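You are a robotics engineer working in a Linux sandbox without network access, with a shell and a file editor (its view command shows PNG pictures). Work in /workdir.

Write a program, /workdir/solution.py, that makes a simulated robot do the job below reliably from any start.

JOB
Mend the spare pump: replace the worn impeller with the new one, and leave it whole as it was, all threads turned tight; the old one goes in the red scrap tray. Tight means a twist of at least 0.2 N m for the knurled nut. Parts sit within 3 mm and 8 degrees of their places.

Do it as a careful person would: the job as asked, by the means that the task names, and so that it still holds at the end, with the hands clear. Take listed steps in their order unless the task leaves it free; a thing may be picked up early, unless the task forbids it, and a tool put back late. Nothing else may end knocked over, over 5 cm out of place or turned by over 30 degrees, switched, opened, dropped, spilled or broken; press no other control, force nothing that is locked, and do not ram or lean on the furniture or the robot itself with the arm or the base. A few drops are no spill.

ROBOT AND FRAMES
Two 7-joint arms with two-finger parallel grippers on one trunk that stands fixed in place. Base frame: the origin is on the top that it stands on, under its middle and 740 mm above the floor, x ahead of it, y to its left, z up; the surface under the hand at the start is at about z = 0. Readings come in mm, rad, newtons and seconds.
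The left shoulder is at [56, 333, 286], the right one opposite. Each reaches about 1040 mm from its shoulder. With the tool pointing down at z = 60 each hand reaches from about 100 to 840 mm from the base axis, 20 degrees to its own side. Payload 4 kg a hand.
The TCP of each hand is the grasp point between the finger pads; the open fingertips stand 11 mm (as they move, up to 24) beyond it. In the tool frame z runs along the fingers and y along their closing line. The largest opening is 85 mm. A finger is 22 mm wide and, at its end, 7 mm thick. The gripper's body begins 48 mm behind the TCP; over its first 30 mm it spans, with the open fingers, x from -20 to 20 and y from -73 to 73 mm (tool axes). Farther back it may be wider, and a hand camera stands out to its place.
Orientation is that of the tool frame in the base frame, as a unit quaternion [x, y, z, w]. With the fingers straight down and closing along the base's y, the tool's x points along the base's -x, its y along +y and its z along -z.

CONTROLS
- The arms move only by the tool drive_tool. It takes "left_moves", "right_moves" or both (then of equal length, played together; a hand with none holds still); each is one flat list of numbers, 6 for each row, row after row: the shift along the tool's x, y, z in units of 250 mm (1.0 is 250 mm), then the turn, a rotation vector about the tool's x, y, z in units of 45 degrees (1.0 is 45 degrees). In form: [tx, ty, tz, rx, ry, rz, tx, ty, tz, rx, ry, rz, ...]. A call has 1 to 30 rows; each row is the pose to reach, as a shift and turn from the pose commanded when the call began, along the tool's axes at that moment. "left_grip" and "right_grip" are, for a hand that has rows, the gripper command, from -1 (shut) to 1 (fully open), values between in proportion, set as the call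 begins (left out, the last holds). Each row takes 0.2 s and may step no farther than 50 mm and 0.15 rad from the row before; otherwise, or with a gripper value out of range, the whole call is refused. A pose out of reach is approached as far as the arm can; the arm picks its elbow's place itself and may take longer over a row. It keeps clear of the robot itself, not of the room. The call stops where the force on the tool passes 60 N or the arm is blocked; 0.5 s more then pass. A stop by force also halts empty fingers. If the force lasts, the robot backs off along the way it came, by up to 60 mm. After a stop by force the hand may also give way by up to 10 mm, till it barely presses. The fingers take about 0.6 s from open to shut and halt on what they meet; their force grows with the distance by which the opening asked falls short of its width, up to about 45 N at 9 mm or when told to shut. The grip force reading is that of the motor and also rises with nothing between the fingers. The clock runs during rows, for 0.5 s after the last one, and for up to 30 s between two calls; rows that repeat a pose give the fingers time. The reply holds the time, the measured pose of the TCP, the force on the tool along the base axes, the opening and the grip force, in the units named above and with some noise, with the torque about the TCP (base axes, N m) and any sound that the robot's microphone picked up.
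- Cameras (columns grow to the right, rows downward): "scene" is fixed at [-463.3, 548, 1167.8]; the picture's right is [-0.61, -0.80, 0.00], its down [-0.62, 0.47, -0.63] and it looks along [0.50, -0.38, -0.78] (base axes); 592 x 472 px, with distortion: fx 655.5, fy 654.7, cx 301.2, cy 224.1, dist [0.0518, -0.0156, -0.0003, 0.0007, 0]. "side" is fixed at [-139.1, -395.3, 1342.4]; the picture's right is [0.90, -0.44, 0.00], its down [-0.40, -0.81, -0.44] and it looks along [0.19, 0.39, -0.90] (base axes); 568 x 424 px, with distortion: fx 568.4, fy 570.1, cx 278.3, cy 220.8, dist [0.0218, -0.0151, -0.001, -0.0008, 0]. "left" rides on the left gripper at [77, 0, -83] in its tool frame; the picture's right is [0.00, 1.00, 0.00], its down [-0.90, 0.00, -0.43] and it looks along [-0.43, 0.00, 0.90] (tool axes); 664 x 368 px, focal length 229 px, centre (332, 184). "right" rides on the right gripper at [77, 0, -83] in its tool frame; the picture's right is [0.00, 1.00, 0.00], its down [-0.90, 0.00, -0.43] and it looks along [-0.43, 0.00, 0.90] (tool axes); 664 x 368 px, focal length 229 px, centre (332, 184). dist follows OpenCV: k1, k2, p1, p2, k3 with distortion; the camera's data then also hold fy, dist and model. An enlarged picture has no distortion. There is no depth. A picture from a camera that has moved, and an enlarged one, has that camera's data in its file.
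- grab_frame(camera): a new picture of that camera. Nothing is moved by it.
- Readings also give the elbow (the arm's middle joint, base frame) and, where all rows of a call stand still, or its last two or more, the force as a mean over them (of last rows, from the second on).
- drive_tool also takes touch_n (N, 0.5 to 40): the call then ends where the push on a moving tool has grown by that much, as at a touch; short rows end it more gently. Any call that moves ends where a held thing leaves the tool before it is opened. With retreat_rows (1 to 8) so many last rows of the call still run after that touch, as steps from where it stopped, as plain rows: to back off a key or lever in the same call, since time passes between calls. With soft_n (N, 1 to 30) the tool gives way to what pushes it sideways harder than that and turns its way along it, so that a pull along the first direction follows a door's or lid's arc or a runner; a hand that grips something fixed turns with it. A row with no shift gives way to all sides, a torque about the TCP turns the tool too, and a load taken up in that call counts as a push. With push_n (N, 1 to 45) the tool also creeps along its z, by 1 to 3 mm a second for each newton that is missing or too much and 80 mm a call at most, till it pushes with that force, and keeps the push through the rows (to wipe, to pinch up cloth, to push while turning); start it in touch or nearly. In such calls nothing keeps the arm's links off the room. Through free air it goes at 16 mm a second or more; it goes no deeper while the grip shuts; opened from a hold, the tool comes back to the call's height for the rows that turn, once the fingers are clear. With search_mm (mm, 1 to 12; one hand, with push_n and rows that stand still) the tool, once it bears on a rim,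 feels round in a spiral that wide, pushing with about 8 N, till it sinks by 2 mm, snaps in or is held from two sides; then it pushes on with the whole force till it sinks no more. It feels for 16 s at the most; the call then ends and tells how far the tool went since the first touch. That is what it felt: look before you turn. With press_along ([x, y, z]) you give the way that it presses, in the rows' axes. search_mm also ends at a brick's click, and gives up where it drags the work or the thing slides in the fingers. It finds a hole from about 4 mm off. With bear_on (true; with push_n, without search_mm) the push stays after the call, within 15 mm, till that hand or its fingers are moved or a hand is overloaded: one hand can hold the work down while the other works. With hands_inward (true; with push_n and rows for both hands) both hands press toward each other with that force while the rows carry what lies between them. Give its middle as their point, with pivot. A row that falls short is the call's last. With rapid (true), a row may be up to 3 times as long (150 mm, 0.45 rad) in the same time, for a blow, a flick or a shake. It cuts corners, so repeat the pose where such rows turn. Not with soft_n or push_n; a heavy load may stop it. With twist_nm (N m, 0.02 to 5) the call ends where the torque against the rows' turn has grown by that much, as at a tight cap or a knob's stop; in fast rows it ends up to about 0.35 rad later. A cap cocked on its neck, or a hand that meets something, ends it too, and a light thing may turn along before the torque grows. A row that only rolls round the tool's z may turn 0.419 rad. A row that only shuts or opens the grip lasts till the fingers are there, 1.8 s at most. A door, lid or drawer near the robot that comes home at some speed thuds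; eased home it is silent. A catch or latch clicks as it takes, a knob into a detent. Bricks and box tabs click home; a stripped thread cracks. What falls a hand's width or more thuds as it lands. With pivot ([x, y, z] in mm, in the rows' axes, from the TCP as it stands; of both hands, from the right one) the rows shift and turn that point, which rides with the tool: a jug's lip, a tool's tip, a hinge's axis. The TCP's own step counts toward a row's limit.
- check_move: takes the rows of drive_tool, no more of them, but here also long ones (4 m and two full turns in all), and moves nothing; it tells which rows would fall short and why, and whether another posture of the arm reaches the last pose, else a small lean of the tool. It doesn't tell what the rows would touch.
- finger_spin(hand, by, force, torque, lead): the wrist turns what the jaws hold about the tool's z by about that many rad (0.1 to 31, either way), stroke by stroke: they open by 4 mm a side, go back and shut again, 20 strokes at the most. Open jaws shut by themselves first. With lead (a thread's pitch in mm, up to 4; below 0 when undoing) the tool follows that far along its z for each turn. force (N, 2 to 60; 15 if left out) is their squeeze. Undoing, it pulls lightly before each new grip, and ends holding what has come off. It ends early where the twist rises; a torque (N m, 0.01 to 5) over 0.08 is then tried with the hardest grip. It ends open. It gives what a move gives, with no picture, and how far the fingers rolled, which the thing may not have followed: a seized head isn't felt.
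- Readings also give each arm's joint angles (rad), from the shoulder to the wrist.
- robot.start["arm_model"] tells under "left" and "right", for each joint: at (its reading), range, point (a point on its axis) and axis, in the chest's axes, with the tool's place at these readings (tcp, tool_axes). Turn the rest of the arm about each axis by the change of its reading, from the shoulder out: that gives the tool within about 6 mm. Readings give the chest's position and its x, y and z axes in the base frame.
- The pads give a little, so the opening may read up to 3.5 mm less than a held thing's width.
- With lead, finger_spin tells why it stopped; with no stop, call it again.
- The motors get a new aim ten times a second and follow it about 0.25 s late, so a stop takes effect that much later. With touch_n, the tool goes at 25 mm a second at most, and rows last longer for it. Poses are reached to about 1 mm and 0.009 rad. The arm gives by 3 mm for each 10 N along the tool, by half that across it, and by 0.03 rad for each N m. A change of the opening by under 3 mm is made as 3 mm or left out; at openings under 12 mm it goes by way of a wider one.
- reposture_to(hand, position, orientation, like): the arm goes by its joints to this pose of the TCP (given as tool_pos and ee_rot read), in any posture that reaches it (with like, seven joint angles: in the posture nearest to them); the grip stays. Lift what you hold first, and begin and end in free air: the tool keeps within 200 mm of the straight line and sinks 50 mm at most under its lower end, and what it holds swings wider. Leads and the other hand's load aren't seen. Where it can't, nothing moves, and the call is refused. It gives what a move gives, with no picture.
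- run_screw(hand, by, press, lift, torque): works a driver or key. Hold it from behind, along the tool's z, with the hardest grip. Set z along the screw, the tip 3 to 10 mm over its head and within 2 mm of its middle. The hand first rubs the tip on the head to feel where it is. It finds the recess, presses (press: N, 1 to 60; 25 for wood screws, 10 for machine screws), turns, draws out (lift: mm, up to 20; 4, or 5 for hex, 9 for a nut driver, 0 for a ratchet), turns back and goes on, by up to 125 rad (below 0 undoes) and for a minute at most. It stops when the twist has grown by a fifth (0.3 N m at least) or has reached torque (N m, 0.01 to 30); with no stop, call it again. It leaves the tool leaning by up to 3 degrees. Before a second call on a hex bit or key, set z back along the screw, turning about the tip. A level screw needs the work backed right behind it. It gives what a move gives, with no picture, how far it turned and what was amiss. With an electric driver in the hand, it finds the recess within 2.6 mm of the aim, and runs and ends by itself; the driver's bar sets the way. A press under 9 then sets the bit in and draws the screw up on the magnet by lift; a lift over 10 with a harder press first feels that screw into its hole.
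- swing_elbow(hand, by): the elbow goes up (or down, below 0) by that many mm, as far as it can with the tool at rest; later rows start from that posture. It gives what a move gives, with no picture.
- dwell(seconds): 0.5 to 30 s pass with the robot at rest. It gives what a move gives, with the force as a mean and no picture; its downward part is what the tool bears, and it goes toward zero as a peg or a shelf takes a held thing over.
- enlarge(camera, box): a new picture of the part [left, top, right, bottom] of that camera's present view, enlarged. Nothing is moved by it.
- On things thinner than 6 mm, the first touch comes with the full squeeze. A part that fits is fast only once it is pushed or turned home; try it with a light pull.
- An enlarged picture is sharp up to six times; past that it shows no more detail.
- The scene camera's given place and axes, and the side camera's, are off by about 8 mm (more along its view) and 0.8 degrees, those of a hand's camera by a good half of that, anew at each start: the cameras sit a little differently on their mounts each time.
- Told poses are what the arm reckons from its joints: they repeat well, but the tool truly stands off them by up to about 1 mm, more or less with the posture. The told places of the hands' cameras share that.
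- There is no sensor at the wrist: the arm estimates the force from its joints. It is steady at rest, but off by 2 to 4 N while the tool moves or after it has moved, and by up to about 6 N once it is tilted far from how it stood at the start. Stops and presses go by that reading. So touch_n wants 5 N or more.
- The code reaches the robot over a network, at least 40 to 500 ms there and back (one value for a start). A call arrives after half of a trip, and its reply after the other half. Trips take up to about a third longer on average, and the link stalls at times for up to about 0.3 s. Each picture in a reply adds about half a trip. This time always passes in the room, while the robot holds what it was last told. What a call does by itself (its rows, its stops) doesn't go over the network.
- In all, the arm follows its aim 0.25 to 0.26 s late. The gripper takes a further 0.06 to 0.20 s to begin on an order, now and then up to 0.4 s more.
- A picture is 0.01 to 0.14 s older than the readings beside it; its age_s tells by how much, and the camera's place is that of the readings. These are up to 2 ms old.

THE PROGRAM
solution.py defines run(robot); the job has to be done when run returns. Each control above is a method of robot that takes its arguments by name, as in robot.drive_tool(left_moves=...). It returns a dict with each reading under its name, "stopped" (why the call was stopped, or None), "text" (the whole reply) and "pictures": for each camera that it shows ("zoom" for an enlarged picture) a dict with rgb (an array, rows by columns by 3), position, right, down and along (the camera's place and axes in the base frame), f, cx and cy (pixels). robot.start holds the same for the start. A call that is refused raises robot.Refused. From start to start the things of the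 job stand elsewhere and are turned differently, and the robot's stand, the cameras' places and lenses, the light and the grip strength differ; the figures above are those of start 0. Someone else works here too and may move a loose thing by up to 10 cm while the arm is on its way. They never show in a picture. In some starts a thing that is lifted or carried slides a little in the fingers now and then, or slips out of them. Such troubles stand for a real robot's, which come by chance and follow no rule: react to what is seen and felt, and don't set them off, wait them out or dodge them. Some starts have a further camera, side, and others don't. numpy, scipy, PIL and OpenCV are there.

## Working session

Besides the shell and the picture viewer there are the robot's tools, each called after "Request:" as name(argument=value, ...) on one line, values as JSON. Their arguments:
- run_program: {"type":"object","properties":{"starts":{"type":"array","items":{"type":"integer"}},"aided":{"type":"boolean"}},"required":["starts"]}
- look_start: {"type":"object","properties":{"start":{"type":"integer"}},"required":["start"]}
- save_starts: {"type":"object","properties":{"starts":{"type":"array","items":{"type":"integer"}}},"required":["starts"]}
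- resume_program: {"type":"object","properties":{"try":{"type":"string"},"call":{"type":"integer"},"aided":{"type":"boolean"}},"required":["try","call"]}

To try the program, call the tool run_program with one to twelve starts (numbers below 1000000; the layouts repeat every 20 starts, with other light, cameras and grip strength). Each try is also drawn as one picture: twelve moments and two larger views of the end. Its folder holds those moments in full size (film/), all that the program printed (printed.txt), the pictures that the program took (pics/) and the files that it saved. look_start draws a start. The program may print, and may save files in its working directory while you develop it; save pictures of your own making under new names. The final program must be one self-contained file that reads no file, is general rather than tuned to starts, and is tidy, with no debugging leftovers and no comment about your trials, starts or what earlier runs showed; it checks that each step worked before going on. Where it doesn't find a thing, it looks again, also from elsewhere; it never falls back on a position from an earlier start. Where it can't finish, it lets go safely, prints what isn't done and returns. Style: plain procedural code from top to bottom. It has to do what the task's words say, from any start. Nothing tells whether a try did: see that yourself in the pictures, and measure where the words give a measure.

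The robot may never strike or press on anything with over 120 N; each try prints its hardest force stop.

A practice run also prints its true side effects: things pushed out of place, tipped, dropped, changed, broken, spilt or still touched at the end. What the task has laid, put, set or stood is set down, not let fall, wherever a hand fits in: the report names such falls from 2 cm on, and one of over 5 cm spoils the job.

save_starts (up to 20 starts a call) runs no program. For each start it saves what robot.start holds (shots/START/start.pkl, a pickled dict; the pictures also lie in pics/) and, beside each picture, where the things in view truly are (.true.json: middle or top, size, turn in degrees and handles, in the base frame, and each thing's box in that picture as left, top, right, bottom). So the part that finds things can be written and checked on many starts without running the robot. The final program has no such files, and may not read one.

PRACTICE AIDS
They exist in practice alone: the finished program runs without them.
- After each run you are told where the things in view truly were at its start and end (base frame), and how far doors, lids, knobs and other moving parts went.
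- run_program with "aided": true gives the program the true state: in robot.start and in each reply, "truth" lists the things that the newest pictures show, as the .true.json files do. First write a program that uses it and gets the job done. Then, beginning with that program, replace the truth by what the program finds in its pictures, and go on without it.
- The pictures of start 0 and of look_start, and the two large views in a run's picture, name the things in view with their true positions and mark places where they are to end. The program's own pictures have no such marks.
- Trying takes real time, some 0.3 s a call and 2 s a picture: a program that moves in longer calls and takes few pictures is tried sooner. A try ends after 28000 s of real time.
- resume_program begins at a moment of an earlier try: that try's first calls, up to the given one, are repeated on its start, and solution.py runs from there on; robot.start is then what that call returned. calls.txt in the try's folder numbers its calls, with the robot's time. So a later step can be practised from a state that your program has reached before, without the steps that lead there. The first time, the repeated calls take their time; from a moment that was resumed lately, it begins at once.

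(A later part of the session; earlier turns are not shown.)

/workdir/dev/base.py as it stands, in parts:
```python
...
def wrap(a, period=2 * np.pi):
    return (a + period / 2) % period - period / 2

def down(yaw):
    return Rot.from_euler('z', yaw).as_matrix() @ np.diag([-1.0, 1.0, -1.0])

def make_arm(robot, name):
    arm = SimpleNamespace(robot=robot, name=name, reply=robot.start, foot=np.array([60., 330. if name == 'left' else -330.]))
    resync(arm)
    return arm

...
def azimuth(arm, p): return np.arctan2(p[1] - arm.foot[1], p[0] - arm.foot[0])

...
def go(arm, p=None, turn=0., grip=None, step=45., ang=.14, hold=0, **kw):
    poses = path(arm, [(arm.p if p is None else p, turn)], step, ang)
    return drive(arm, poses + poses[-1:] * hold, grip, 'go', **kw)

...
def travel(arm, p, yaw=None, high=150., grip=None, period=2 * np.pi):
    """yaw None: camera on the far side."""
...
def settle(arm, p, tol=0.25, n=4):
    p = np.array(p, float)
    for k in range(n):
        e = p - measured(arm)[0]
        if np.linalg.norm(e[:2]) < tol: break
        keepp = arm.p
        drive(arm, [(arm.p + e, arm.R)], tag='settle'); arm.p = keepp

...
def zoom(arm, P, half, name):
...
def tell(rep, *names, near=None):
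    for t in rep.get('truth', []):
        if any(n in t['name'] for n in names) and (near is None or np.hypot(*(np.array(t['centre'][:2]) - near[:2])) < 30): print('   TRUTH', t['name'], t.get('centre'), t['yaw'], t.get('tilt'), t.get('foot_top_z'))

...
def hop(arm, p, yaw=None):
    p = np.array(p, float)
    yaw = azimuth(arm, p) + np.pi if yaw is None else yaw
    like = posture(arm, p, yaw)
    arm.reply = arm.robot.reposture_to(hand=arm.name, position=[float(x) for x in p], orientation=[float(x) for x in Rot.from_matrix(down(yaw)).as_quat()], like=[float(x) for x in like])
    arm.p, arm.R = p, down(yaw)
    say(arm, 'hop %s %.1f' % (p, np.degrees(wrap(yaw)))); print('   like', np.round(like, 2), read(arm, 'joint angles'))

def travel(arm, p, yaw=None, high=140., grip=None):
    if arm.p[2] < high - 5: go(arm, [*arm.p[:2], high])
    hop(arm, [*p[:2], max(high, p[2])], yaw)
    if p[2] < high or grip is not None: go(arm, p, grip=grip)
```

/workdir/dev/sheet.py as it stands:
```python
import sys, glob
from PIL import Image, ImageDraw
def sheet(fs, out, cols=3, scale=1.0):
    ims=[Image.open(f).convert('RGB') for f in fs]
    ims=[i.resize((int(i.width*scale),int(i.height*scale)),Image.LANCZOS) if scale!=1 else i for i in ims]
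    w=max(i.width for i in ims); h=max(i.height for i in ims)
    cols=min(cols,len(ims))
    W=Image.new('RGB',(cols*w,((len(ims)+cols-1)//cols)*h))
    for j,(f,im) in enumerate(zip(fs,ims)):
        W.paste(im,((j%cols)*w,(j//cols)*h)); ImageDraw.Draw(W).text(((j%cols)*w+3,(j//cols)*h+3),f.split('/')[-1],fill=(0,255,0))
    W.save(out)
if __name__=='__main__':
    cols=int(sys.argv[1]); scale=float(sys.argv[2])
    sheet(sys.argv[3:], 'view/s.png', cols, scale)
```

Request:
resume_program(try="006_start10", call=27, aided=true)

```text
start 10: the program ran to its end; ended at 474 s after 99 calls; force stops 0; side effects: none; picture: runs/008_start10/film.png
truly, at the start (base frame, mm): new impeller middle [199.0, 274.0, 13.0], turned 133.0 degrees; wear plate middle [210.0, 50.0, 53.0], turned -90.0 degrees; pump cover middle [200.0, 50.0, 66.0], turned -90.0 degrees; knurled nut middle [237.0, 3.0, 63.0], turned -90.0 degrees; knurled nut middle [237.0, 97.0, 63.0], turned -90.0 degrees; knurled nut middle [156.0, 50.0, 63.0], turned -90.0 degrees; worn impeller middle [210.0, 50.0, 45.0], turned -90.0 degrees; red scrap tray top [190.0, -220.0, 4.0], turned -90.0 degrees; parts box middle [560.0, 490.0, 58.0], turned -85.0 degrees; leaflet middle [499.0, 160.0, 133.0], turned -90.0 degrees; scrap tray middle [190.0, -220.0, 15.0], turned -90.0 degrees
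truly, at the end (base frame, mm): new impeller middle [199.0, 274.0, 13.0], turned 133.0 degrees; wear plate middle [210.0, 50.0, 53.0], turned -90.0 degrees; pump cover middle [200.0, 50.0, 66.0], turned -90.0 degrees; knurled nut middle [329.0, 150.0, 8.0], turned -87.0 degrees; knurled nut middle [329.0, 200.0, 8.0], turned 93.0 degrees; knurled nut middle [269.0, 181.0, 8.0], turned -77.0 degrees; worn impeller middle [210.0, 50.0, 45.0], turned -90.0 degrees; red scrap tray top [190.0, -220.0, 4.0], turned -90.0 degrees; leaflet middle [499.0, 160.0, 133.0], turned -90.0 degrees; thread tape middle [570.0, -430.0, 8.0], turned -90.0 degrees; scrap tray middle [190.0, -220.0, 15.0], turned -90.0 degrees; parts box middle [560.0, 490.0, 58.0], turned -85.0 degrees
.8  89.7] yaw -101.8 tilt [ 0.1 -0.3] F [1.8, 1.0, 0.5] Tz -0.08 w 25.3 j3/7 0.972 -1.801  
go [156.   50.   89.8] t 436.6 [155.4  49.1  89.2] yaw -102.1 tilt [-0.  -0.2] F [-0.3, -0.5, 0.4] Tz -0.06 w 36.5 j3/7 0.967 -1.801  
go [156.   50.   89.8] t 441.1 [156.1  49.2  89.5] yaw -28.6 tilt [0.  0.1] F [-0.8, -0.9, 1.7] Tz -0.05 w 36.5 j3/7 -1.253 1.309  
go [156.   50.   89.8] t 442.2 [155.9  49.4  89.2] yaw -28.7 tilt [0. 0.] F [-0.2, -0.7, 1.3] Tz -0.06 w 26.0 j3/7 -1.253 1.309  
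undo6 [156.   50.   90.6] t 446.6 [156.1  49.4  90.2] yaw -101.9 tilt [ 0.2 -0. ] F [0.7, 0.6, 0.2] Tz -0.06 w 26.0 j3/7 0.843 -1.918  
go [156.   50.   93.1] t 447.8 [156.1  49.4  90.3] yaw -102.0 tilt [ 0.2 -0. ] F [0.9, -0.5, -10.6] Tz -0.09 w 26.0 j3/7 0.84 -1.918  
   TRUTH knurled nut [156.0, 50.0, 69.0] 113.0 0 [61.0, 76.0]
go [156.   50.   90.6] t 448.9 [156.1  49.4  90.2] yaw -102.0 tilt [ 0.2 -0. ] F [0.2, 1.7, 0.1] Tz -0.09 w 26.0 j3/7 0.84 -1.918  
go [156.   50.   90.6] t 449.9 [156.1  49.3  90.3] yaw -102.0 tilt [ 0.2 -0. ] F [0.0, 0.7, 0.1] Tz -0.09 w 35.5 j3/7 0.84 -1.918  
go [156.   50.   90.6] t 454.3 [155.9  49.2  90.5] yaw -28.9 tilt [-0.2 -0.3] F [0.4, 0.4, -0.1] Tz -0.05 w 35.5 j3/7 -1.243 1.33  
go [156.   50.   90.6] t 455.4 [155.7  49.4  90.4] yaw -28.8 tilt [0.2 0.2] F [0.3, 0.7, 0.3] Tz -0.17 w 25.6 j3/7 -1.237 1.326  
undo7 [156.   50.   91.4] t 459.8 [155.9  49.8  91.5] yaw -102.1 tilt [ 0.2 -0. ] F [1.1, 0.3, 0.8] Tz -0.09 w 25.3 j3/7 0.965 -1.824  
go [156.   50.   93.9] t 461.0 [155.7  49.8  93.3] yaw -102.1 tilt [0.1 0.1] F [-0.3, -0.5, 0.1] Tz -0.14 w 25.3 j3/7 0.97 -1.833  
   TRUTH knurled nut [156.0, 50.0, 72.0] 36.0 0 [64.0, 79.0]
go [156.  50. 140.] t 462.3 [155.6  49.2 139.7] yaw -102.1 tilt [0.1 0.1] F [0.1, -0.4, 0.0] Tz -0.1 w 25.3 j3/7 1.129 -2.011  
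hop [270. 180. 140.] 144.5 t 469.1 [270.2 180.3 139.5] yaw 144.6 tilt [-0.  -0.1] F [-0.1, -0.3, 0.9] Tz -0.13 w 25.3 j3/7 0.021 0.016  
   like [ 0.62  0.17  0.    2.33  0.    0.64 -0.  ] [ 0.63   0.166  0.021  2.334 -0.009  0.642  0.016]
go [270. 180.  35.] t 470.4 [269.9 180.4  34.4] yaw 144.7 tilt [-0.  -0.1] F [0.6, -1.3, 0.6] Tz 0.11 w 25.3 j3/7 0.003 0.028  
go [270. 180.  20.] t 472.2 [269.6 180.5  28.7] yaw 144.6 tilt [-0.  -0.1] F [0.9, -0.6, 1.9] Tz 0.12 w 25.3 j3/7 0.002 0.028 stopped in row 6 (left hand): the force on the tool changed by as much 
go [269.6 180.5  28.7] t 473.5 [270.4 179.9  28.5] yaw 144.6 tilt [-0.  -0.1] F [0.6, 0.1, 0.9] Tz 0.1 w 40.5 j3/7 0.002 0.028
```

```bash
cd /workdir; cut -c1-330 runs/008_start10/printed.txt | head -48
```

```text
hop [237.    3.2 145. ] 118.4 t 261.4 [237.3   3.1 144.6] yaw 118.5 tilt [0.  0.3] F [0.7, 1.9, 1.1] Tz 0.0 w 39.5 j3/7 0.016 0.009  
   like [ 1.07  0.37  0.    2.    0.    0.78 -0.  ] [ 1.084  0.37   0.016  1.995 -0.007  0.78   0.009]
go [237.    3.2 145. ] t 262.2 [237.3   3.3 144.5] yaw 118.6 tilt [0.  0.3] F [0.7, 1.9, 1.1] Tz 0.0 w 39.5 j3/7 0.017 0.009  
every row is in reach
every row is in reach
go [237.    3.2 145. ] t 264.9 [237.6   2.9 145.4] yaw -19.1 tilt [-0.2 -0.2] F [-0.6, 0.5, 0.1] Tz -0.04 w 39.5 j3/7 -1.639 1.288  
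go [237.    3.2  85. ] t 266.1 [236.9   3.   84.7] yaw -19.0 tilt [-0.2  0.2] F [0.4, 0.2, -0.1] Tz 0.05 w 39.5 j3/7 -1.525 1.216  
go [237.    3.2  85. ] t 267.3 [237.    2.8  84.9] yaw -18.9 tilt [-0.1  0.1] F [-0.3, -1.5, 0.1] Tz 0.04 w 25.6 j3/7 -1.525 1.216  
undo0 [237.    3.2  85.8] t 271.5 [236.8   3.3  85.9] yaw -92.4 tilt [-0.  -0.3] F [1.9, 0.8, 1.0] Tz -0.03 w 25.3 j3/7 1.22 -1.632  
go [237.    3.2  85.8] t 272.6 [236.8   3.3  85.8] yaw -92.6 tilt [-0.  -0.2] F [0.8, 0.6, 1.0] Tz -0.06 w 36.5 j3/7 1.218 -1.632  
go [237.    3.2  85.8] t 276.9 [237.1   3.   85.8] yaw -19.0 tilt [-0.1 -0.3] F [0.0, 0.7, 1.4] Tz 0.05 w 35.9 j3/7 -1.272 1.365  
go [237.    3.2  85.8] t 278.0 [236.5   2.9  86.3] yaw -19.2 tilt [ 0.2 -0.2] F [-0.8, -0.8, 1.4] Tz -0.05 w 26.0 j3/7 -1.272 1.363  
undo1 [237.    3.2  86.6] t 282.4 [237.    2.9  87.1] yaw -92.4 tilt [ 0.1 -0.1] F [0.4, -0.3, 1.9] Tz -0.02 w 26.0 j3/7 1.241 -1.627  
go [237.    3.2  86.6] t 283.5 [236.9   2.9  87.1] yaw -92.8 tilt [ 0.1 -0.1] F [0.2, 0.3, 1.8] Tz -0.1 w 35.5 j3/7 1.241 -1.625  
go [237.    3.2  86.6] t 287.8 [237.3   2.9  86.6] yaw -19.5 tilt [-0.1 -0.3] F [-0.7, 0.5, 0.7] Tz -0.11 w 35.5 j3/7 -1.182 1.44  
go [237.    3.2  86.6] t 289.0 [237.    2.9  86.2] yaw -18.9 tilt [-0.  -0.2] F [-0.8, -1.8, 1.2] Tz -0.01 w 25.6 j3/7 -1.176 1.429  
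undo2 [237.    3.2  87.4] t 293.3 [237.1   2.9  87.3] yaw -92.4 tilt [ 0.1 -0.1] F [0.7, -0.4, 1.0] Tz -0.07 w 25.3 j3/7 1.215 -1.648  
go [237.    3.2  87.4] t 294.4 [237.    2.8  87.3] yaw -92.5 tilt [ 0.2 -0. ] F [-0.1, -0.4, 0.8] Tz -0.07 w 36.5 j3/7 1.215 -1.646  
go [237.    3.2  87.4] t 298.8 [237.2   3.2  87.6] yaw -19.1 tilt [-0.1 -0.3] F [0.8, 0.9, 0.0] Tz -0.01 w 36.5 j3/7 -1.258 1.381  
go [237.    3.2  87.4] t 299.9 [237.    2.8  87.8] yaw -19.0 tilt [-0.1 -0.3] F [0.4, -1.3, 0.6] Tz -0.11 w 26.0 j3/7 -1.257 1.379  
undo3 [237.    3.2  88.2] t 304.2 [237.1   3.   88.6] yaw -92.3 tilt [0.  0.2] F [1.2, 0.4, 1.7] Tz -0.12 w 26.0 j3/7 1.108 -1.731  
go [237.    3.2  88.2] t 305.4 [237.1   3.   88.5] yaw -92.4 tilt [0.  0.2] F [-0.5, 0.9, 1.9] Tz -0.09 w 35.5 j3/7 1.108 -1.731  
go [237.    3.2  88.2] t 309.9 [237.3   3.3  88.3] yaw -19.3 tilt [-0.  -0.1] F [0.4, 0.1, 0.4] Tz -0.07 w 35.5 j3/7 -1.236 1.405  
go [237.    3.2  88.2] t 310.9 [237.    2.9  88.3] yaw -19.2 tilt [-0.  -0.2] F [-0.1, -1.0, 0.6] Tz -0.09 w 25.6 j3/7 -1.234 1.403  
undo4 [237.    3.2  89. ] t 315.3 [237.    3.   89.2] yaw -92.4 tilt [-0.  -0.2] F [0.7, 0.3, 0.6] Tz -0.17 w 25.3 j3/7 1.189 -1.667  
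go [237.    3.2  89. ] t 316.4 [237.    3.   89.2] yaw -92.4 tilt [-0.  -0.2] F [-0.3, 0.0, 0.8] Tz -0.16 w 36.5 j3/7 1.187 -1.67  
go [237.    3.2  89. ] t 320.6 [237.7   3.   89.8] yaw -19.0 tilt [-0.1 -0.3] F [0.2, 1.1, 0.2] Tz -0.11 w 36.5 j3/7 -1.311 1.353  
go [237.    3.2  89. ] t 321.7 [237.1   2.8  89.5] yaw -18.9 tilt [-0.1 -0.3] F [-0.1, -0.8, 0.3] Tz -0.22 w 26.0 j3/7 -1.309 1.351  
undo5 [237.    3.2  89.8] t 326.0 [237.2   2.9  90.2] yaw -92.4 tilt [ 0.2 -0.1] F [0.7, 1.1, 3.4] Tz -0.17 w 26.0 j3/7 1.236 -1.646  
go [237.    3.2  89.8] t 327.2 [237.1   2.8  89.3] yaw -92.4 tilt [ 0.2 -0.1] F [0.2, 0.1, 0.6] Tz 0.02 w 35.5 j3/7 1.232 -1.646  
go [237.    3.2  89.8] t 331.6 [237.2   3.5  90. ] yaw -19.3 tilt [-0.1 -0.3] F [-0.1, -0.2, 0.6] Tz -0.08 w 35.5 j3/7 -1.316 1.358  
go [237.    3.2  89.8] t 332.9 [236.5   2.9  90. ] yaw -19.3 tilt [0.1 0.1] F [-1.7, -2.6, 0.8] Tz -0.12 w 25.6 j3/7 -1.311 1.354  
undo6 [237.    3.2  90.6] t 337.1 [236.9   3.4  91. ] yaw -92.4 tilt [ 0.2 -0. ] F [2.0, 0.2, -0.1] Tz -0.07 w 25.6 j3/7 1.211 -1.663  
go [237.    3.2  93.1] t 338.4 [236.9   3.4  91. ] yaw -92.4 tilt [ 0.2 -0. ] F [1.7, -1.1, -6.4] Tz -0.03 w 25.6 j3/7 1.21 -1.665  
   TRUTH knurled nut [237.0, 3.0, 69.0] 107.0 0 [61.0, 76.0]
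go [237.    3.2  90.6] t 339.5 [236.9   3.4  91. ] yaw -92.4 tilt [ 0.2 -0. ] F [0.5, 0.1, -0.1] Tz -0.04 w 25.6 j3/7 1.21 -1.665  
go [237.    3.2  90.6] t 340.7 [236.9   3.4  90.9] yaw -92.4 tilt [ 0.2 -0. ] F [0.6, -0.4, -0.1] Tz -0.06 w 36.5 j3/7 1.21 -1.665  
go [237.    3.2  90.6] t 345.0 [237.5   3.6  90.2] yaw -19.5 tilt [-0.1 -0.3] F [0.2, -0.2, 0.1] Tz -0.02 w 36.5 j3/7 -1.225 1.424  
go [237.    3.2  90.6] t 346.2 [237.    3.1  90.8] yaw -19.3 tilt [-0.2 -0.3] F [-0.1, -2.0, 0.7] Tz -0.09 w 25.6 j3/7 -1.223 1.421  
undo7 [237.    3.2  91.4] t 350.6 [237.3   2.8  91.5] yaw -92.6 tilt [ 0.1 -0.2] F [0.6, 0.6, 1.8] Tz -0.02 w 25.6 j3/7 1.18 -1.684  
go [237.    3.2  93.9] t 351.8 [237.1   3.   94. ] yaw -92.4 tilt [0.  0.2] F [0.5, -0.4, 0.0] Tz -0.13 w 25.6 j3/7 1.183 -1.696  
   TRUTH knurled nut [237.0, 3.0, 72.0] 34.0 0 [64.0, 80.0]
go [237.    3.2 140. ] t 353.1 [236.7   3.7 140.6] yaw -92.4 tilt [0.  0.2] F [-0.2, 0.0, -0.1] Tz -0.24 w 25.6 j3/7 1.283 -1.792  
hop [330. 150. 140.] 146.3 t 359.3 [329.9 149.7 140.1] yaw 146.5 tilt [-0.  -0.1] F [0.3, 0.2, -1.0] Tz -0.14 w 25.6 j3/7 0.016 0.009  
   like [ 0.59  0.29  0.    2.15  0.    0.7  -0.  ] [ 0.597  0.29   0.016  2.145 -0.009  0.705  0.009]
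go [330. 150.  35.] t 360.5 [329.9 149.9  34.8] yaw 146.5 tilt [-0.  -0.1] F [-0.7, -0.1, 0.4] Tz 0.07 w 25.6 j3/7 0.005 0.014  
go [330. 150.  20.] t 362.3 [330.  149.7  29.4] yaw 146.5 tilt [-0.  -0.1] F [0.1, 1.0, 1.6] Tz -0.02 w 25.6 j3/7 0.005 0.014 stopped in row 5 (left hand): the force on the tool changed by as much 
go [330.  149.7  29.4] t 363.1 [330.  149.7  29.4] yaw 146.5 tilt [-0.  -0.1] F [0.3, 0.9, 1.3] Tz -0.02 w 40.5 j3/7 0.005 0.014  
```

```bash
cd /workdir; cat dev/base.py > solution.py; cat >> solution.py <<'E'

def look(L, P, h, name, yaw=None, half=40, grip=None):
    """camera axis through P with the TCP h above P"""
    P = np.array(P, float)
    yaw = azimuth(L, P) + np.pi if yaw is None else yaw
    travel(L, P + [0, 0, h], yaw, grip=grip)
    return zoom(L, P, half, name)

def run(robot):
    L = make_arm(robot, 'left')
    C = np.array([210., 50.])
    Y = azimuth(L, C) + np.pi
    look(L, [*C, 66], 90, 'cover_on', half=90, grip=50)
    go(L, [*C, 89]); settle(L, L.p)
    go(L, grip=0)
    go(L, [*C, 115], step=10); go(L, [*C, 160])
    tell(zoom(L, [*C, 130], 110, 'cover_held'), 'cover')
    travel(L, [330, -80, 48], Y, high=160)
    go(L, [330, -80, 30], touch_n=6, step=2); go(L, grip=50)
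    tell(look(L, [330, -80, 18], 120, 'cover_table', Y, half=80), 'cover')
    look(L, [*C, 55], 90, 'plate_on', half=90, grip=40)
    go(L, [*C, 75]); settle(L, L.p)
    go(L, grip=0)
    go(L, [*C, 95], step=10); go(L, [*C, 140])
    tell(zoom(L, [*C, 115], 90, 'plate_held'), 'plate')
    travel(L, [200, -90, 40], Y)
    go(L, [200, -90, 20], touch_n=6, step=2); go(L, grip=40)
    tell(look(L, [200, -90, 10], 100, 'plate_table', Y, half=60), 'plate')
    look(L, [*C, 50], 90, 'worn_on', half=90, grip=30)
    go(L, [*C, 71]); settle(L, L.p)
    go(L, grip=0)
    go(L, [*C, 101], step=10); go(L, [*C, 140])
    tell(zoom(L, [*C, 120], 60, 'worn_held'), 'worn')
    travel(L, [190, -220, 52])
    go(L, [190, -220, 30], touch_n=6, step=2); go(L, grip=30)
    tell(look(L, [190, -220, 20], 120, 'worn_tray', half=90), 'worn')
    look(L, [*C, 50], 90, 'empty', half=90)
    zoom(L, [*C, 55], 31, 'shaft')
    look(L, [*C, 50], 90, 'empty2', Y + 1.5, half=90)
    zoom(L, [*C, 55], 31, 'shaft2')
    go(L, [*C, 100])
    zoom(L, [*C, 55], 31, 'shaft3')
    zoom(L, [156, 50, 60], 31, 'stud3')
E
```

```text
(no output)
```

Request:
resume_program(try="008_start10", call=126, aided=true)

```text
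start 10: the program ran to its end; ended at 549 s after 69 calls; force stops 0; side effects: none; picture: runs/009_start10/film.png
truly, at the start (base frame, mm): new impeller middle [199.0, 274.0, 13.0], turned 133.0 degrees; wear plate middle [210.0, 50.0, 53.0], turned -90.0 degrees; pump cover middle [200.0, 50.0, 66.0], turned -90.0 degrees; knurled nut middle [237.0, 3.0, 63.0], turned -90.0 degrees; knurled nut middle [237.0, 97.0, 63.0], turned -90.0 degrees; knurled nut middle [156.0, 50.0, 63.0], turned -90.0 degrees; worn impeller middle [210.0, 50.0, 45.0], turned -90.0 degrees; red scrap tray top [190.0, -220.0, 4.0], turned -90.0 degrees; parts box middle [560.0, 490.0, 58.0], turned -85.0 degrees; leaflet middle [499.0, 160.0, 133.0], turned -90.0 degrees; scrap tray middle [190.0, -220.0, 15.0], turned -90.0 degrees
truly, at the end (base frame, mm): new impeller middle [199.0, 274.0, 13.0], turned 133.0 degrees; wear plate middle [200.0, -90.0, 9.0], turned -90.0 degrees; pump cover middle [320.0, -80.0, 20.0], turned -90.0 degrees; knurled nut middle [329.0, 150.0, 8.0], turned -87.0 degrees; knurled nut middle [329.0, 200.0, 8.0], turned 93.0 degrees; knurled nut middle [269.0, 181.0, 8.0], turned -77.0 degrees; worn impeller middle [190.0, -221.0, 17.0], turned -105.0 degrees; red scrap tray top [190.0, -220.0, 4.0], turned -90.0 degrees; scrap tray middle [190.0, -220.0, 15.0], turned -90.0 degrees; leaflet middle [499.0, 160.0, 133.0], turned -90.0 degrees; thread tape middle [570.0, -430.0, 8.0], turned -90.0 degrees
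523.9 [209.6  50.1  71. ] yaw 118.2 tilt [-0.2 -0. ] F [-0.3, 0.1, -0.1] Tz -0.05 w 30.4 j3/7 -0.035 -0.03  
settle [210.4  49.9  71. ] t 524.7 [209.8  50.   71.1] yaw 118.2 tilt [-0.1 -0.1] F [-0.2, 0.1, -0.1] Tz -0.05 w 30.4 j3/7 -0.035 -0.028  
go [210.  50.  71.] t 526.0 [209.7  50.   71.1] yaw 118.3 tilt [-0.1 -0.1] F [-0.1, 0.3, -0.1] Tz -0.07 w 16.0 j3/7 -0.035 -0.028  
go [210.  50. 101.] t 527.2 [210.2  50.3 101.2] yaw 118.2 tilt [-0.1 -0.1] F [0.2, 0.5, -0.4] Tz -0.09 w 16.0 j3/7 -0.044 -0.024  
go [210.  50. 140.] t 528.1 [210.3  50.2 140.1] yaw 118.3 tilt [-0.1 -0.1] F [0.4, 0.6, -0.9] Tz -0.07 w 16.0 j3/7 -0.054 -0.017  
   TRUTH worn impeller [211.0, 49.0, 114.0] -90.0 0 [101.0, 127.0]
hop [ 190. -220.  140.] 103.3 t 531.3 [ 190.4 -219.9  139.4] yaw 103.3 tilt [-0.2 -0. ] F [0.2, 0.3, -0.1] Tz 0.0 w 16.0 j3/7 -0.035 -0.012  
   like [ 1.34  0.75  0.    1.3   0.    1.09 -0.  ] [ 1.314  0.75  -0.035  1.302  0.023  1.089 -0.012]
go [ 190. -220.   52.] t 532.5 [ 190.2 -219.5   51.5] yaw 103.3 tilt [-0.1 -0.2] F [0.6, 1.0, -0.7] Tz -0.04 w 16.0 j3/7 -0.038 -0.019  
go [ 190. -220.   30.] t 534.6 [ 190.  -220.3   43.3] yaw 103.3 tilt [-0.1 -0.1] F [-0.5, 0.0, 1.5] Tz 0.19 w 16.0 j3/7 -0.037 -0.021 stopped in row 8 (left hand): the force on the tool changed by as much 
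go [ 190.  -220.3   43.3] t 536.0 [ 190.  -220.3   43.2] yaw 103.3 tilt [-0.1 -0.1] F [-0.5, 0.0, 1.1] Tz 0.19 w 29.6 j3/7 -0.037 -0.021  
go [ 190.  -220.3  140. ] t 537.2 [ 190.2 -220.1  140.2] yaw 103.3 tilt [ 0.3 -0.1] F [-0.5, 0.1, -0.3] Tz -0.06 w 29.6 j3/7 -0.047 -0.026  
hop [ 190. -220.  140.] 103.3 t 538.1 [ 189.8 -219.7  139.5] yaw 103.2 tilt [0.2 0. ] F [-0.2, 0.2, -0.2] Tz -0.14 w 29.6 j3/7 -0.023 -0.014  
   like [ 1.34  0.75  0.    1.3   0.    1.09 -0.  ] [ 1.326  0.749 -0.023  1.302  0.023  1.093 -0.014]
   TRUTH worn impeller [190.0, -221.0, 17.0] -105.0 0 [4.0, 30.0]
hop [210.  50. 140.] 118.2 t 541.4 [210.4  50.7 140. ] yaw 118.2 tilt [ 0.1 -0.2] F [1.3, -0.6, 1.0] Tz -0.07 w 29.6 j3/7 0.007 0.01  
   like [ 1.08  0.28  0.    2.17  0.    0.7  -0.  ] [ 1.079  0.274  0.007  2.171 -0.003  0.691  0.01 ]
hop [210.  50. 140.] -155.9 t 547.0 [209.9  50.2 140.2] yaw -155.9 tilt [ 0.  -0.2] F [-0.8, 0.9, 0.5] Tz -0.06 w 29.6 j3/7 0.035 -1.477  
   like [ 1.08  0.28  0.    2.17  0.    0.7  -1.5 ] [ 1.103  0.274  0.035  2.171 -0.017  0.693 -1.477]
go [210.  50. 100.] t 548.3 [209.7  50.3  99.5] yaw -155.9 tilt [-0.   0.1] F [0.2, -0.1, 0.5] Tz 0.03 w 29.6 j3/7 -0.002 -1.496
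```

```bash
cd /workdir; grep -v like runs/009_start10/printed.txt | cut -c1-150 | grep -e TRUTH -e "w [0-9][0-9].[0-9] .*stop" -e "w 3[0-3]" -e "w 2[0-8]" -e "w 1" | cut -c1-130| head -40; python3 dev/sheet.py 3 0.9 runs/009_start10/pics/*zoom.png
```

```text
go [270.3 180.  140. ] t 474.8 [269.8 179.9 140.4] yaw 144.7 tilt [0.3 0.3] F [-0.2, 0.6, 0.1] Tz -0.2 w 40.5 j3/7 0.03 -0.007  
hop [210.  50. 156.] 118.2 t 476.6 [209.8  49.9 156.5] yaw 118.3 tilt [ 0.2 -0.1] F [0.7, 0.2, 1.2] Tz -0.06 w 40.5 j3/7 -0.063 -0
go [210.  50. 156.] t 477.7 [209.9  50.1 156.5] yaw 118.3 tilt [ 0.2 -0.1] F [0.7, 0.2, 1.2] Tz -0.06 w 50.4 j3/7 -0.065 -0.026  
go [210.  50.  89.] t 478.9 [209.8  50.3  88.6] yaw 118.3 tilt [-0.1  0.2] F [0.3, 0.8, 0.6] Tz 0.06 w 50.4 j3/7 -0.024 -0.017  
settle [210.2  49.7  89.4] t 479.8 [210.3  50.1  89.2] yaw 118.3 tilt [ 0. -0.] F [0.3, 0.4, 0.5] Tz -0.01 w 50.4 j3/7 -0.024 -0.0
settle [209.7  49.9  88.8] t 480.6 [210.3  50.1  89.2] yaw 118.3 tilt [ 0. -0.] F [0.3, 0.4, 0.5] Tz -0.01 w 50.4 j3/7 -0.024 -0.0
settle [209.7  49.9  88.8] t 481.5 [209.4  49.2  89.1] yaw 118.3 tilt [ 0. -0.] F [-0.3, 0.1, 0.9] Tz -0.01 w 50.4 j3/7 -0.024 -0.
settle [210.6  50.8  88.9] t 482.3 [210.1  50.1  89.1] yaw 118.3 tilt [ 0. -0.] F [-0.4, -0.1, 0.7] Tz 0.09 w 50.4 j3/7 -0.024 -0.
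go [210.  50.  89.] t 483.9 [210.1  49.9  89.2] yaw 118.3 tilt [ 0. -0.] F [-0.9, 0.3, 2.6] Tz 0.05 w 34.8 j3/7 -0.024 -0.017  
go [210.  50. 115.] t 485.1 [210.   50.6 114.9] yaw 118.3 tilt [ 0. -0.] F [0.2, -0.7, -0.4] Tz -0.1 w 34.8 j3/7 -0.03 -0.017  
go [210.  50. 160.] t 486.0 [209.7  50.6 159.8] yaw 118.3 tilt [ 0. -0.] F [-0.4, 0.6, 0.0] Tz -0.16 w 34.8 j3/7 -0.04 -0.014  
   TRUTH pump cover [200.0, 50.0, 136.0] -90.0 0 [118.0, 154.0]
hop [330. -80. 160.] 118.2 t 488.4 [330.5 -80.1 159.8] yaw 118.3 tilt [ 0. -0.] F [-0.3, 0.2, -0.4] Tz -0.05 w 34.8 j3/7 -0.026 0.
go [330. -80.  48.] t 489.7 [329.2 -79.6  47.2] yaw 118.3 tilt [ 0. -0.] F [-1.1, -0.1, 0.1] Tz 0.08 w 34.8 j3/7 -0.009 0.082  
go [330. -80.  30.] t 491.4 [330.4 -80.4  43.8] yaw 118.3 tilt [0.1 0.2] F [0.5, 0.8, 1.7] Tz 0.04 w 34.8 j3/7 -0.007 0.079 stoppe
go [330.4 -80.4  43.8] t 492.8 [329.9 -79.9  43.7] yaw 118.2 tilt [-0.1 -0.2] F [-0.4, 0.2, -0.2] Tz -0.03 w 50.0 j3/7 -0.014 0.08
go [330.4 -80.4 140. ] t 494.2 [330.4 -79.4 140.1] yaw 118.2 tilt [-0.  -0.3] F [-0.4, -0.1, -0.4] Tz -0.15 w 50.0 j3/7 -0.024 0.0
hop [330. -80. 140.] 118.2 t 495.0 [330.3 -79.4 139.6] yaw 118.2 tilt [-0.1 -0.2] F [-0.4, -0.1, -0.4] Tz -0.15 w 50.0 j3/7 -0.024
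go [330. -80. 138.] t 495.9 [330.3 -80.  138.4] yaw 118.2 tilt [-0.1 -0.2] F [0.0, -0.2, -0.1] Tz -0.05 w 50.0 j3/7 -0.024 0.082  
   TRUTH pump cover [320.0, -80.0, 20.0] -90.0 2 [-1.0, 41.0]
hop [210.  50. 145.] 118.2 t 498.3 [209.6  50.  145.2] yaw 118.2 tilt [-0.  -0.3] F [-0.5, 0.3, 0.0] Tz 0.05 w 50.0 j3/7 -0.061 -0
go [210.  50. 145.] t 499.4 [209.6  50.2 144.8] yaw 118.2 tilt [0.1 0.2] F [0.0, 0.8, 0.1] Tz 0.0 w 40.1 j3/7 -0.058 -0.033  
go [210.  50.  75.] t 500.6 [209.5  50.   74.4] yaw 118.2 tilt [0.1 0.2] F [-0.4, 0.4, 0.7] Tz 0.11 w 40.1 j3/7 -0.024 -0.033  
settle [210.5  50.   75.6] t 501.5 [210.3  49.5  75.9] yaw 118.2 tilt [0.1 0.2] F [0.0, 0.8, 1.1] Tz 0.07 w 40.1 j3/7 -0.026 -0.03
settle [209.7  50.5  74.1] t 502.3 [210.2  51.3  74.3] yaw 118.2 tilt [0.1 0.2] F [-0.3, 0.6, 1.5] Tz 0.11 w 40.1 j3/7 -0.026 -0.0
settle [209.8  48.7  75.7] t 503.2 [210.5  49.5  75.5] yaw 118.2 tilt [0.1 0.2] F [-1.0, 0.9, 1.6] Tz -0.1 w 40.1 j3/7 -0.026 -0.0
settle [209.5  50.5  74.5] t 504.0 [209.4  50.4  74.3] yaw 118.2 tilt [0.1 0.2] F [-0.8, 0.9, 1.6] Tz 0.02 w 40.1 j3/7 -0.026 -0.0
go [210.  50.  75.] t 505.3 [209.   49.7  75.4] yaw 118.2 tilt [-0.1 -0.2] F [-0.4, 0.0, 2.2] Tz -0.09 w 25.6 j3/7 -0.037 -0.026  
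go [210.  50.  95.] t 506.3 [209.2  50.1  95. ] yaw 118.2 tilt [-0.1 -0.1] F [0.1, 0.2, 0.7] Tz -0.19 w 25.6 j3/7 -0.038 -0.026  
go [210.  50. 140.] t 507.1 [209.6  49.6 139.9] yaw 118.2 tilt [-0.1 -0.1] F [1.2, 0.1, -0.3] Tz -0.22 w 25.6 j3/7 -0.051 -0.019  
   TRUTH wear plate [210.0, 50.0, 117.0] -90.0 0 [108.0, 126.0]
hop [200. -90. 140.] 118.2 t 509.2 [199.8 -89.8 140. ] yaw 118.2 tilt [ 0. -0.] F [0.6, 0.9, -0.1] Tz -0.06 w 25.6 j3/7 -0.031 -0.
go [200. -90.  40.] t 510.4 [199.8 -90.6  40. ] yaw 118.2 tilt [-0.1 -0.1] F [0.8, 0.2, 1.2] Tz 0.09 w 25.6 j3/7 -0.03 -0.199  
go [200. -90.  20.] t 512.5 [200.1 -90.4  32.1] yaw 118.2 tilt [-0.1 -0.1] F [-0.1, -0.1, 1.1] Tz 0.04 w 25.6 j3/7 -0.03 -0.197 st
go [200.1 -90.4  32.1] t 513.8 [200.1 -90.5  32. ] yaw 118.2 tilt [-0.1 -0.1] F [-0.2, -0.3, 0.7] Tz 0.04 w 40.5 j3/7 -0.03 -0.199
go [200.1 -90.4 140. ] t 515.0 [199.5 -89.9 139.9] yaw 118.2 tilt [-0.1 -0.1] F [-0.8, -0.4, 0.7] Tz -0.11 w 40.5 j3/7 -0.049 -0.1
hop [200. -90. 140.] 118.2 t 515.9 [199.6 -90.3 139.7] yaw 118.2 tilt [-0.1 -0.1] F [-0.3, -0.2, 0.6] Tz -0.13 w 40.5 j3/7 -0.024 
go [200. -90. 110.] t 516.8 [199.7 -89.9 110.1] yaw 118.2 tilt [-0.1 -0.1] F [-1.1, 0.0, 0.8] Tz 0.06 w 40.5 j3/7 -0.024 -0.183  
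   TRUTH wear plate [200.0, -90.0, 9.0] -90.0 0 [0.0, 18.0]
go [200. -90. 140.] t 517.8 [199.5 -89.9 140.5] yaw 118.2 tilt [-0.1 -0.1] F [0.1, 0.1, 0.7] Tz -0.13 w 40.5 j3/7 -0.03 -0.185  
```

View /workdir/view/s.png

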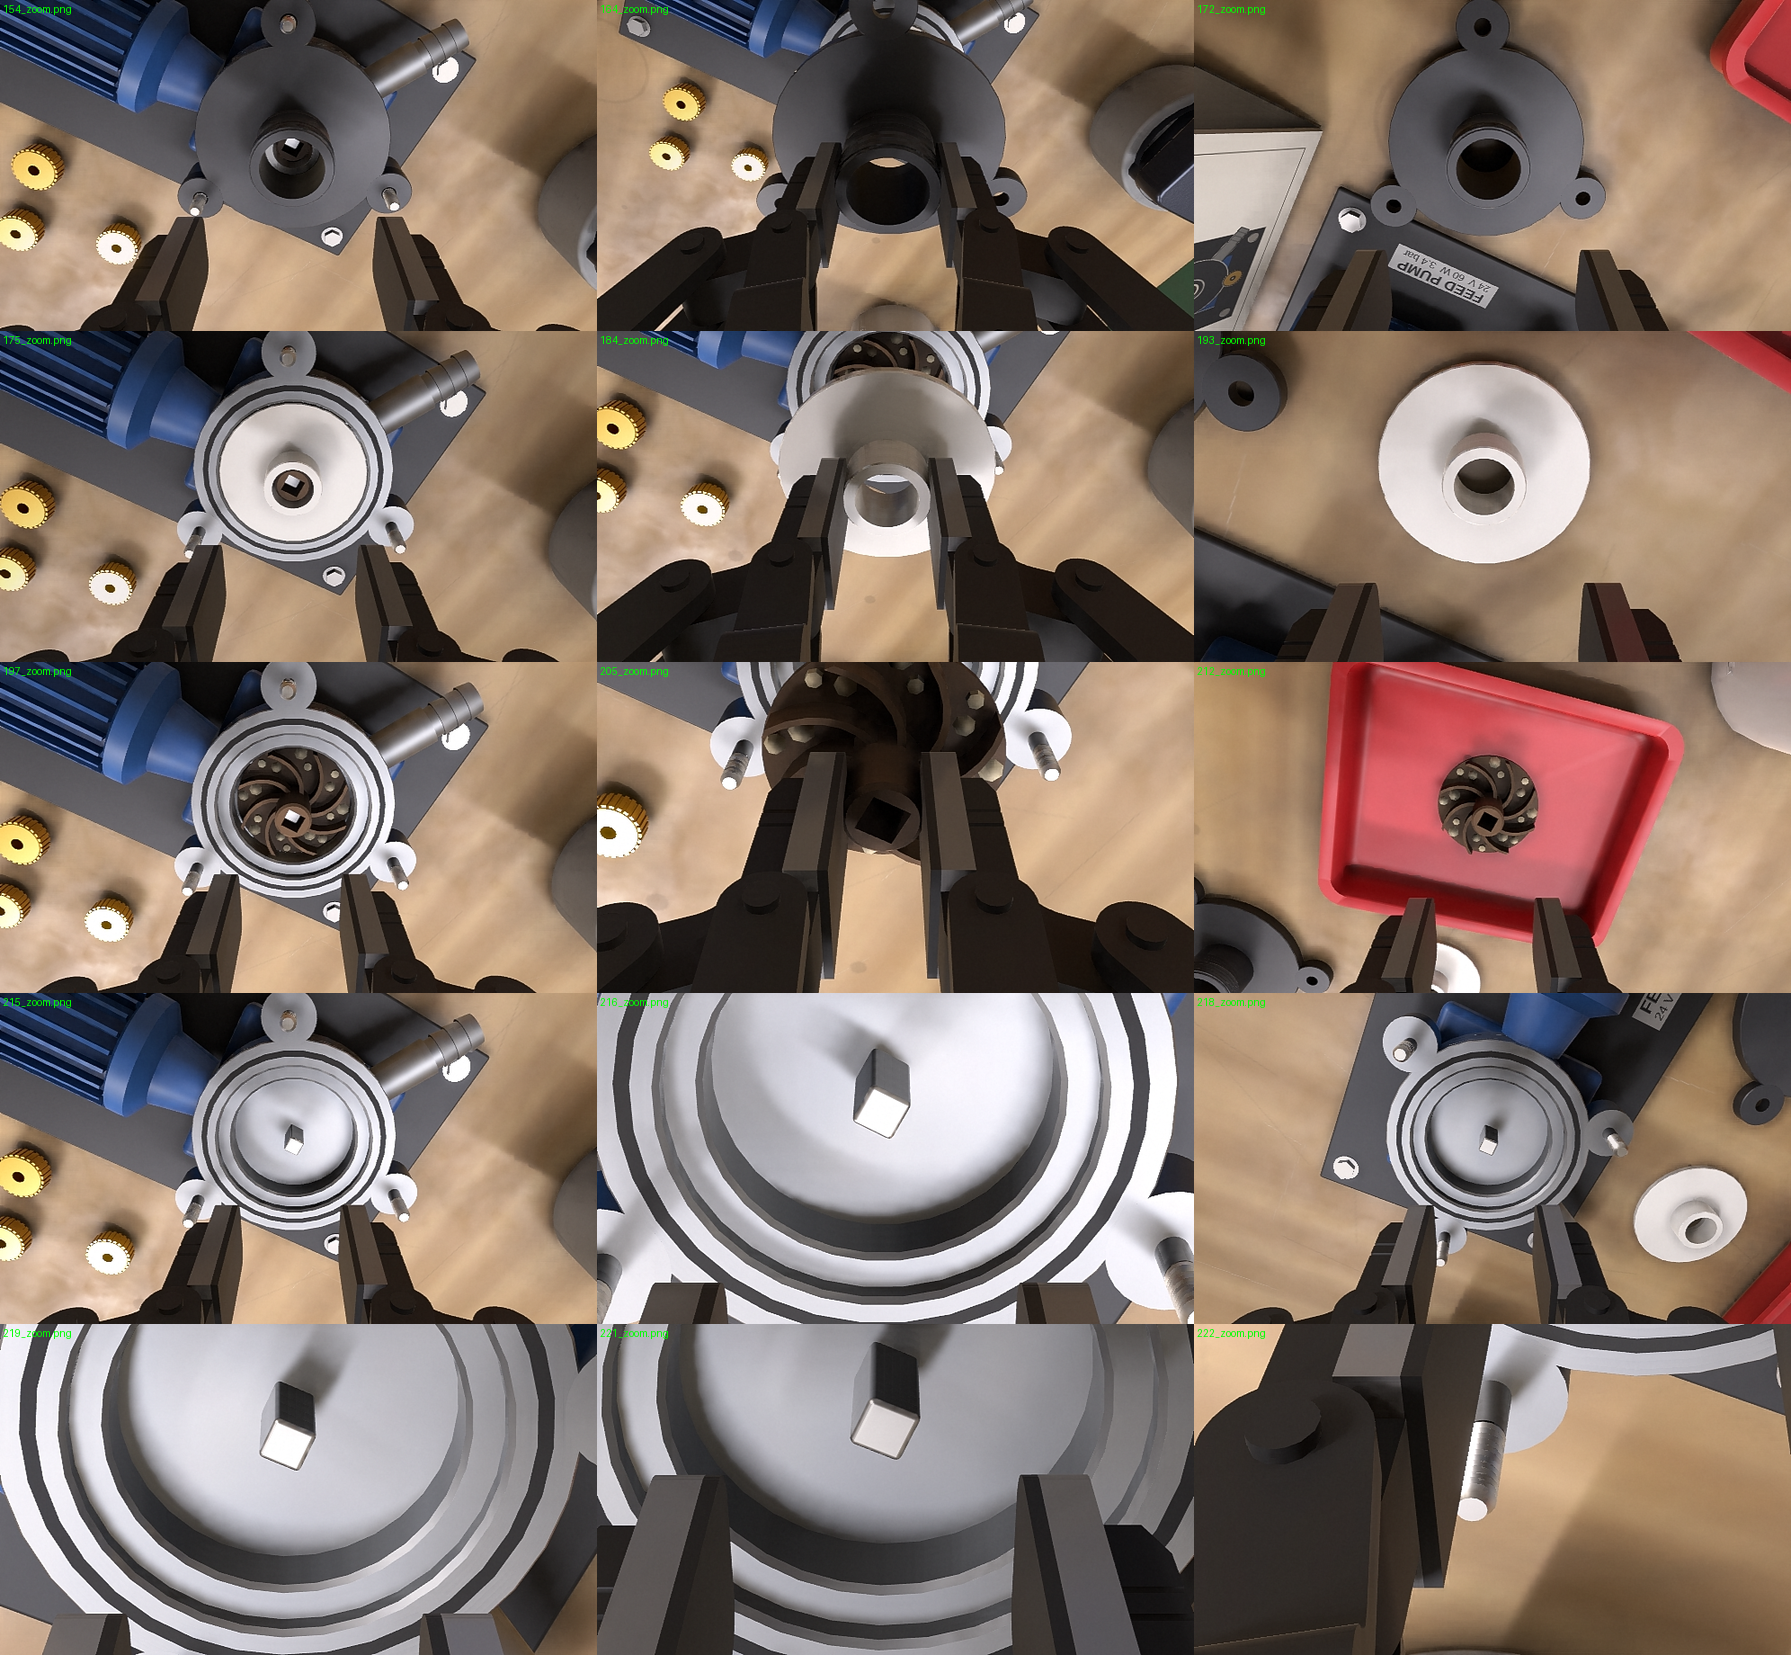

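```bash
cd /workdir
cat dev/base.py > solution.py; cat >> solution.py <<'E'

def run(robot):
    L = make_arm(robot, 'left'); R = make_arm(robot, 'right')
    C = np.array([210., 50.])
    go(L, [*C, 200]); hop(L, [250, 560, 300])
    N = np.array([199., 274.])
    Y = azimuth(R, N) + np.pi
    hop(R, [300, -50, 250])
    hop(R, [*N, 140], Y); go(R, grip=40)
    zoom(R, [*N, 20], 50, 'new_table')
    go(R, [*N, 39]); zoom(R, [*N, 20], 50, 'new_table2')
    go(R, grip=0)
    go(R, [*N, 140])
    tell(zoom(R, [*N, 120], 50, 'new_held'), 'new')
    Y2 = Y + wrap(np.radians(-90 - 133), np.pi / 2)
    hop(R, [*C, 140], Y2)
    tell(zoom(R, [*C, 120], 50, 'new_held2'), 'new')
    for off in ([0, 0], [0.6, 0], [0, 1.0], [-1.0, -1.0]):
        P = C + off
        go(R, [*P, 102])
        go(R, [*P, 68], touch_n=6, step=2)
        tell(zoom(R, R.p - [0, 0, 20], 50, 'ins'), 'new')
        go(R, [*P, 102], step=10)
    go(R, [*(C + [1.5, 1.0]), 102])
    go(R, [*(C + [1.5, 1.0]), 68], touch_n=6, step=2)
    go(R, hold=2, push_n=10, search_mm=4)
    print(R.reply['text'][-300:])
    tell(zoom(R, R.p - [0, 0, 20], 50, 'ins'), 'new')
E
```

```text
(no output)
```

Request:
resume_program(try="009_start10", call=195, aided=true)

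```text
start 10: the program ran to its end; ended at 611 s after 33 calls; force stops 0; side effects: pump impeller is still touched; picture: runs/010_start10/film.png
truly, at the start (base frame, mm): new impeller middle [199.0, 274.0, 13.0], turned 133.0 degrees; wear plate middle [210.0, 50.0, 53.0], turned -90.0 degrees; pump cover middle [200.0, 50.0, 66.0], turned -90.0 degrees; knurled nut middle [237.0, 3.0, 63.0], turned -90.0 degrees; knurled nut middle [237.0, 97.0, 63.0], turned -90.0 degrees; knurled nut middle [156.0, 50.0, 63.0], turned -90.0 degrees; worn impeller middle [210.0, 50.0, 45.0], turned -90.0 degrees; red scrap tray top [190.0, -220.0, 4.0], turned -90.0 degrees; parts box middle [560.0, 490.0, 58.0], turned -85.0 degrees; leaflet middle [499.0, 160.0, 133.0], turned -90.0 degrees; scrap tray middle [190.0, -220.0, 15.0], turned -90.0 degrees
truly, at the end (base frame, mm): new impeller middle [210.0, 50.0, 45.0], turned 90.0 degrees; wear plate middle [200.0, -90.0, 9.0], turned -90.0 degrees; pump cover middle [320.0, -80.0, 20.0], turned -90.0 degrees; knurled nut middle [329.0, 150.0, 8.0], turned -87.0 degrees; knurled nut middle [329.0, 200.0, 8.0], turned 93.0 degrees; knurled nut middle [269.0, 181.0, 8.0], turned -77.0 degrees; worn impeller middle [190.0, -221.0, 17.0], turned -105.0 degrees; red scrap tray top [190.0, -220.0, 4.0], turned -90.0 degrees; scrap tray middle [190.0, -220.0, 15.0], turned -90.0 degrees; leaflet middle [499.0, 160.0, 133.0], turned -90.0 degrees; parts box middle [560.0, 490.0, 58.0], turned -85.0 degrees
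45.8 tilt [ 0.4 -0. ] F [2.4, -1.0, -2.2] Tz -0.01 w 15.6 j3/7 0.007 -0.602  
go [210.6  50.   68. ] t 589.0 [209.9  50.2  71.6] yaw -145.8 tilt [ 0.4 -0. ] F [2.7, -0.9, 1.6] Tz 0.11 w 15.6 j3/7 0.007 -0.602 stopped in row 17 (right hand): the force on the tool changed by as mu 
   TRUTH new impeller [210.0, 50.0, 45.0] 90.0 0 [32.0, 58.0]
go [210.6  50.  102. ] t 590.7 [210.8  49.5 102.3] yaw -145.8 tilt [-0.2 -0.1] F [1.9, -0.5, -1.2] Tz -0.05 w 15.6 j3/7 -0.005 -0.588  
go [210.  51. 102.] t 591.5 [210.   50.2 101.6] yaw -145.8 tilt [-0.2 -0.1] F [2.2, -0.7, -0.5] Tz -0.07 w 15.6 j3/7 -0.005 -0.59  
go [210.  51.  68.] t 595.6 [209.9  50.2  71.6] yaw -145.8 tilt [-0.2 -0.1] F [0.9, -1.1, 1.7] Tz 0.05 w 15.6 j3/7 -0.005 -0.59 stopped in row 17 (right hand): the force on the tool changed by as mu 
   TRUTH new impeller [210.0, 51.0, 45.0] 90.0 0 [32.0, 58.0]
go [210.  51. 102.] t 597.3 [209.9  51.3 102.6] yaw -145.8 tilt [0.  0.4] F [2.1, -1.5, -2.5] Tz -0.09 w 15.6 j3/7 -0.005 -0.595  
go [209.  49. 102.] t 598.1 [208.7  49.8 102.1] yaw -145.8 tilt [0.  0.4] F [2.3, -1.0, -1.3] Tz -0.07 w 15.6 j3/7 -0.005 -0.597  
go [209.  49.  68.] t 602.2 [209.6  49.1  71.5] yaw -145.8 tilt [0.  0.3] F [2.5, -0.5, 2.0] Tz -0.16 w 15.6 j3/7 -0.005 -0.597 stopped in row 17 (right hand): the force on the tool changed by as mu 
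   TRUTH new impeller [210.0, 50.0, 45.0] 90.0 0 [32.0, 58.0]
go [209.  49. 102.] t 603.9 [208.2  49.4 101.9] yaw -145.8 tilt [-0.3 -0.1] F [2.0, 0.2, -2.0] Tz -0.01 w 15.6 j3/7 -0.009 -0.599  
go [211.5  51.  102. ] t 604.7 [211.3  51.5 102.5] yaw -145.8 tilt [-0.3 -0.1] F [1.0, -0.7, -0.8] Tz -0.07 w 15.6 j3/7 -0.009 -0.593  
go [211.5  51.   68. ] t 607.4 [211.   50.8  87. ] yaw -145.8 tilt [-0.3 -0.2] F [1.4, -0.1, 1.7] Tz 0.1 w 15.6 j3/7 -0.01 -0.593 stopped in row 10 (right hand): the force on the tool changed by as mu 
go [211.   50.8  87. ] t 610.8 [210.3  50.   71.5] yaw -145.9 tilt [0.2 0.1] F [1.7, -0.6, 2.1] Tz 0.16 w 15.6 j3/7 -0.003 -0.607 stopped in row 3 (right hand): it sank and bears again, or is held fro {'the right tool went since the first touch': '[-0.3, -0.8, -15.6]'}
16, -4.712]
the right tool went since the first touch: [-0.3, -0.8, -15.6]
chest position: [-0.4, -0.0, 286.0]
chest axes: [[1.0, 0.0, 0.0], [0.0, 1.0, 0.0], [0.0, 0.0, 1.0]]
stopped in row 3 (right hand): it sank and bears again, or is held from two sides; the commanded pose is now the measured one
   TRUTH new impeller [210.0, 50.0, 45.0] 90.0 0 [32.0, 58.0]
```

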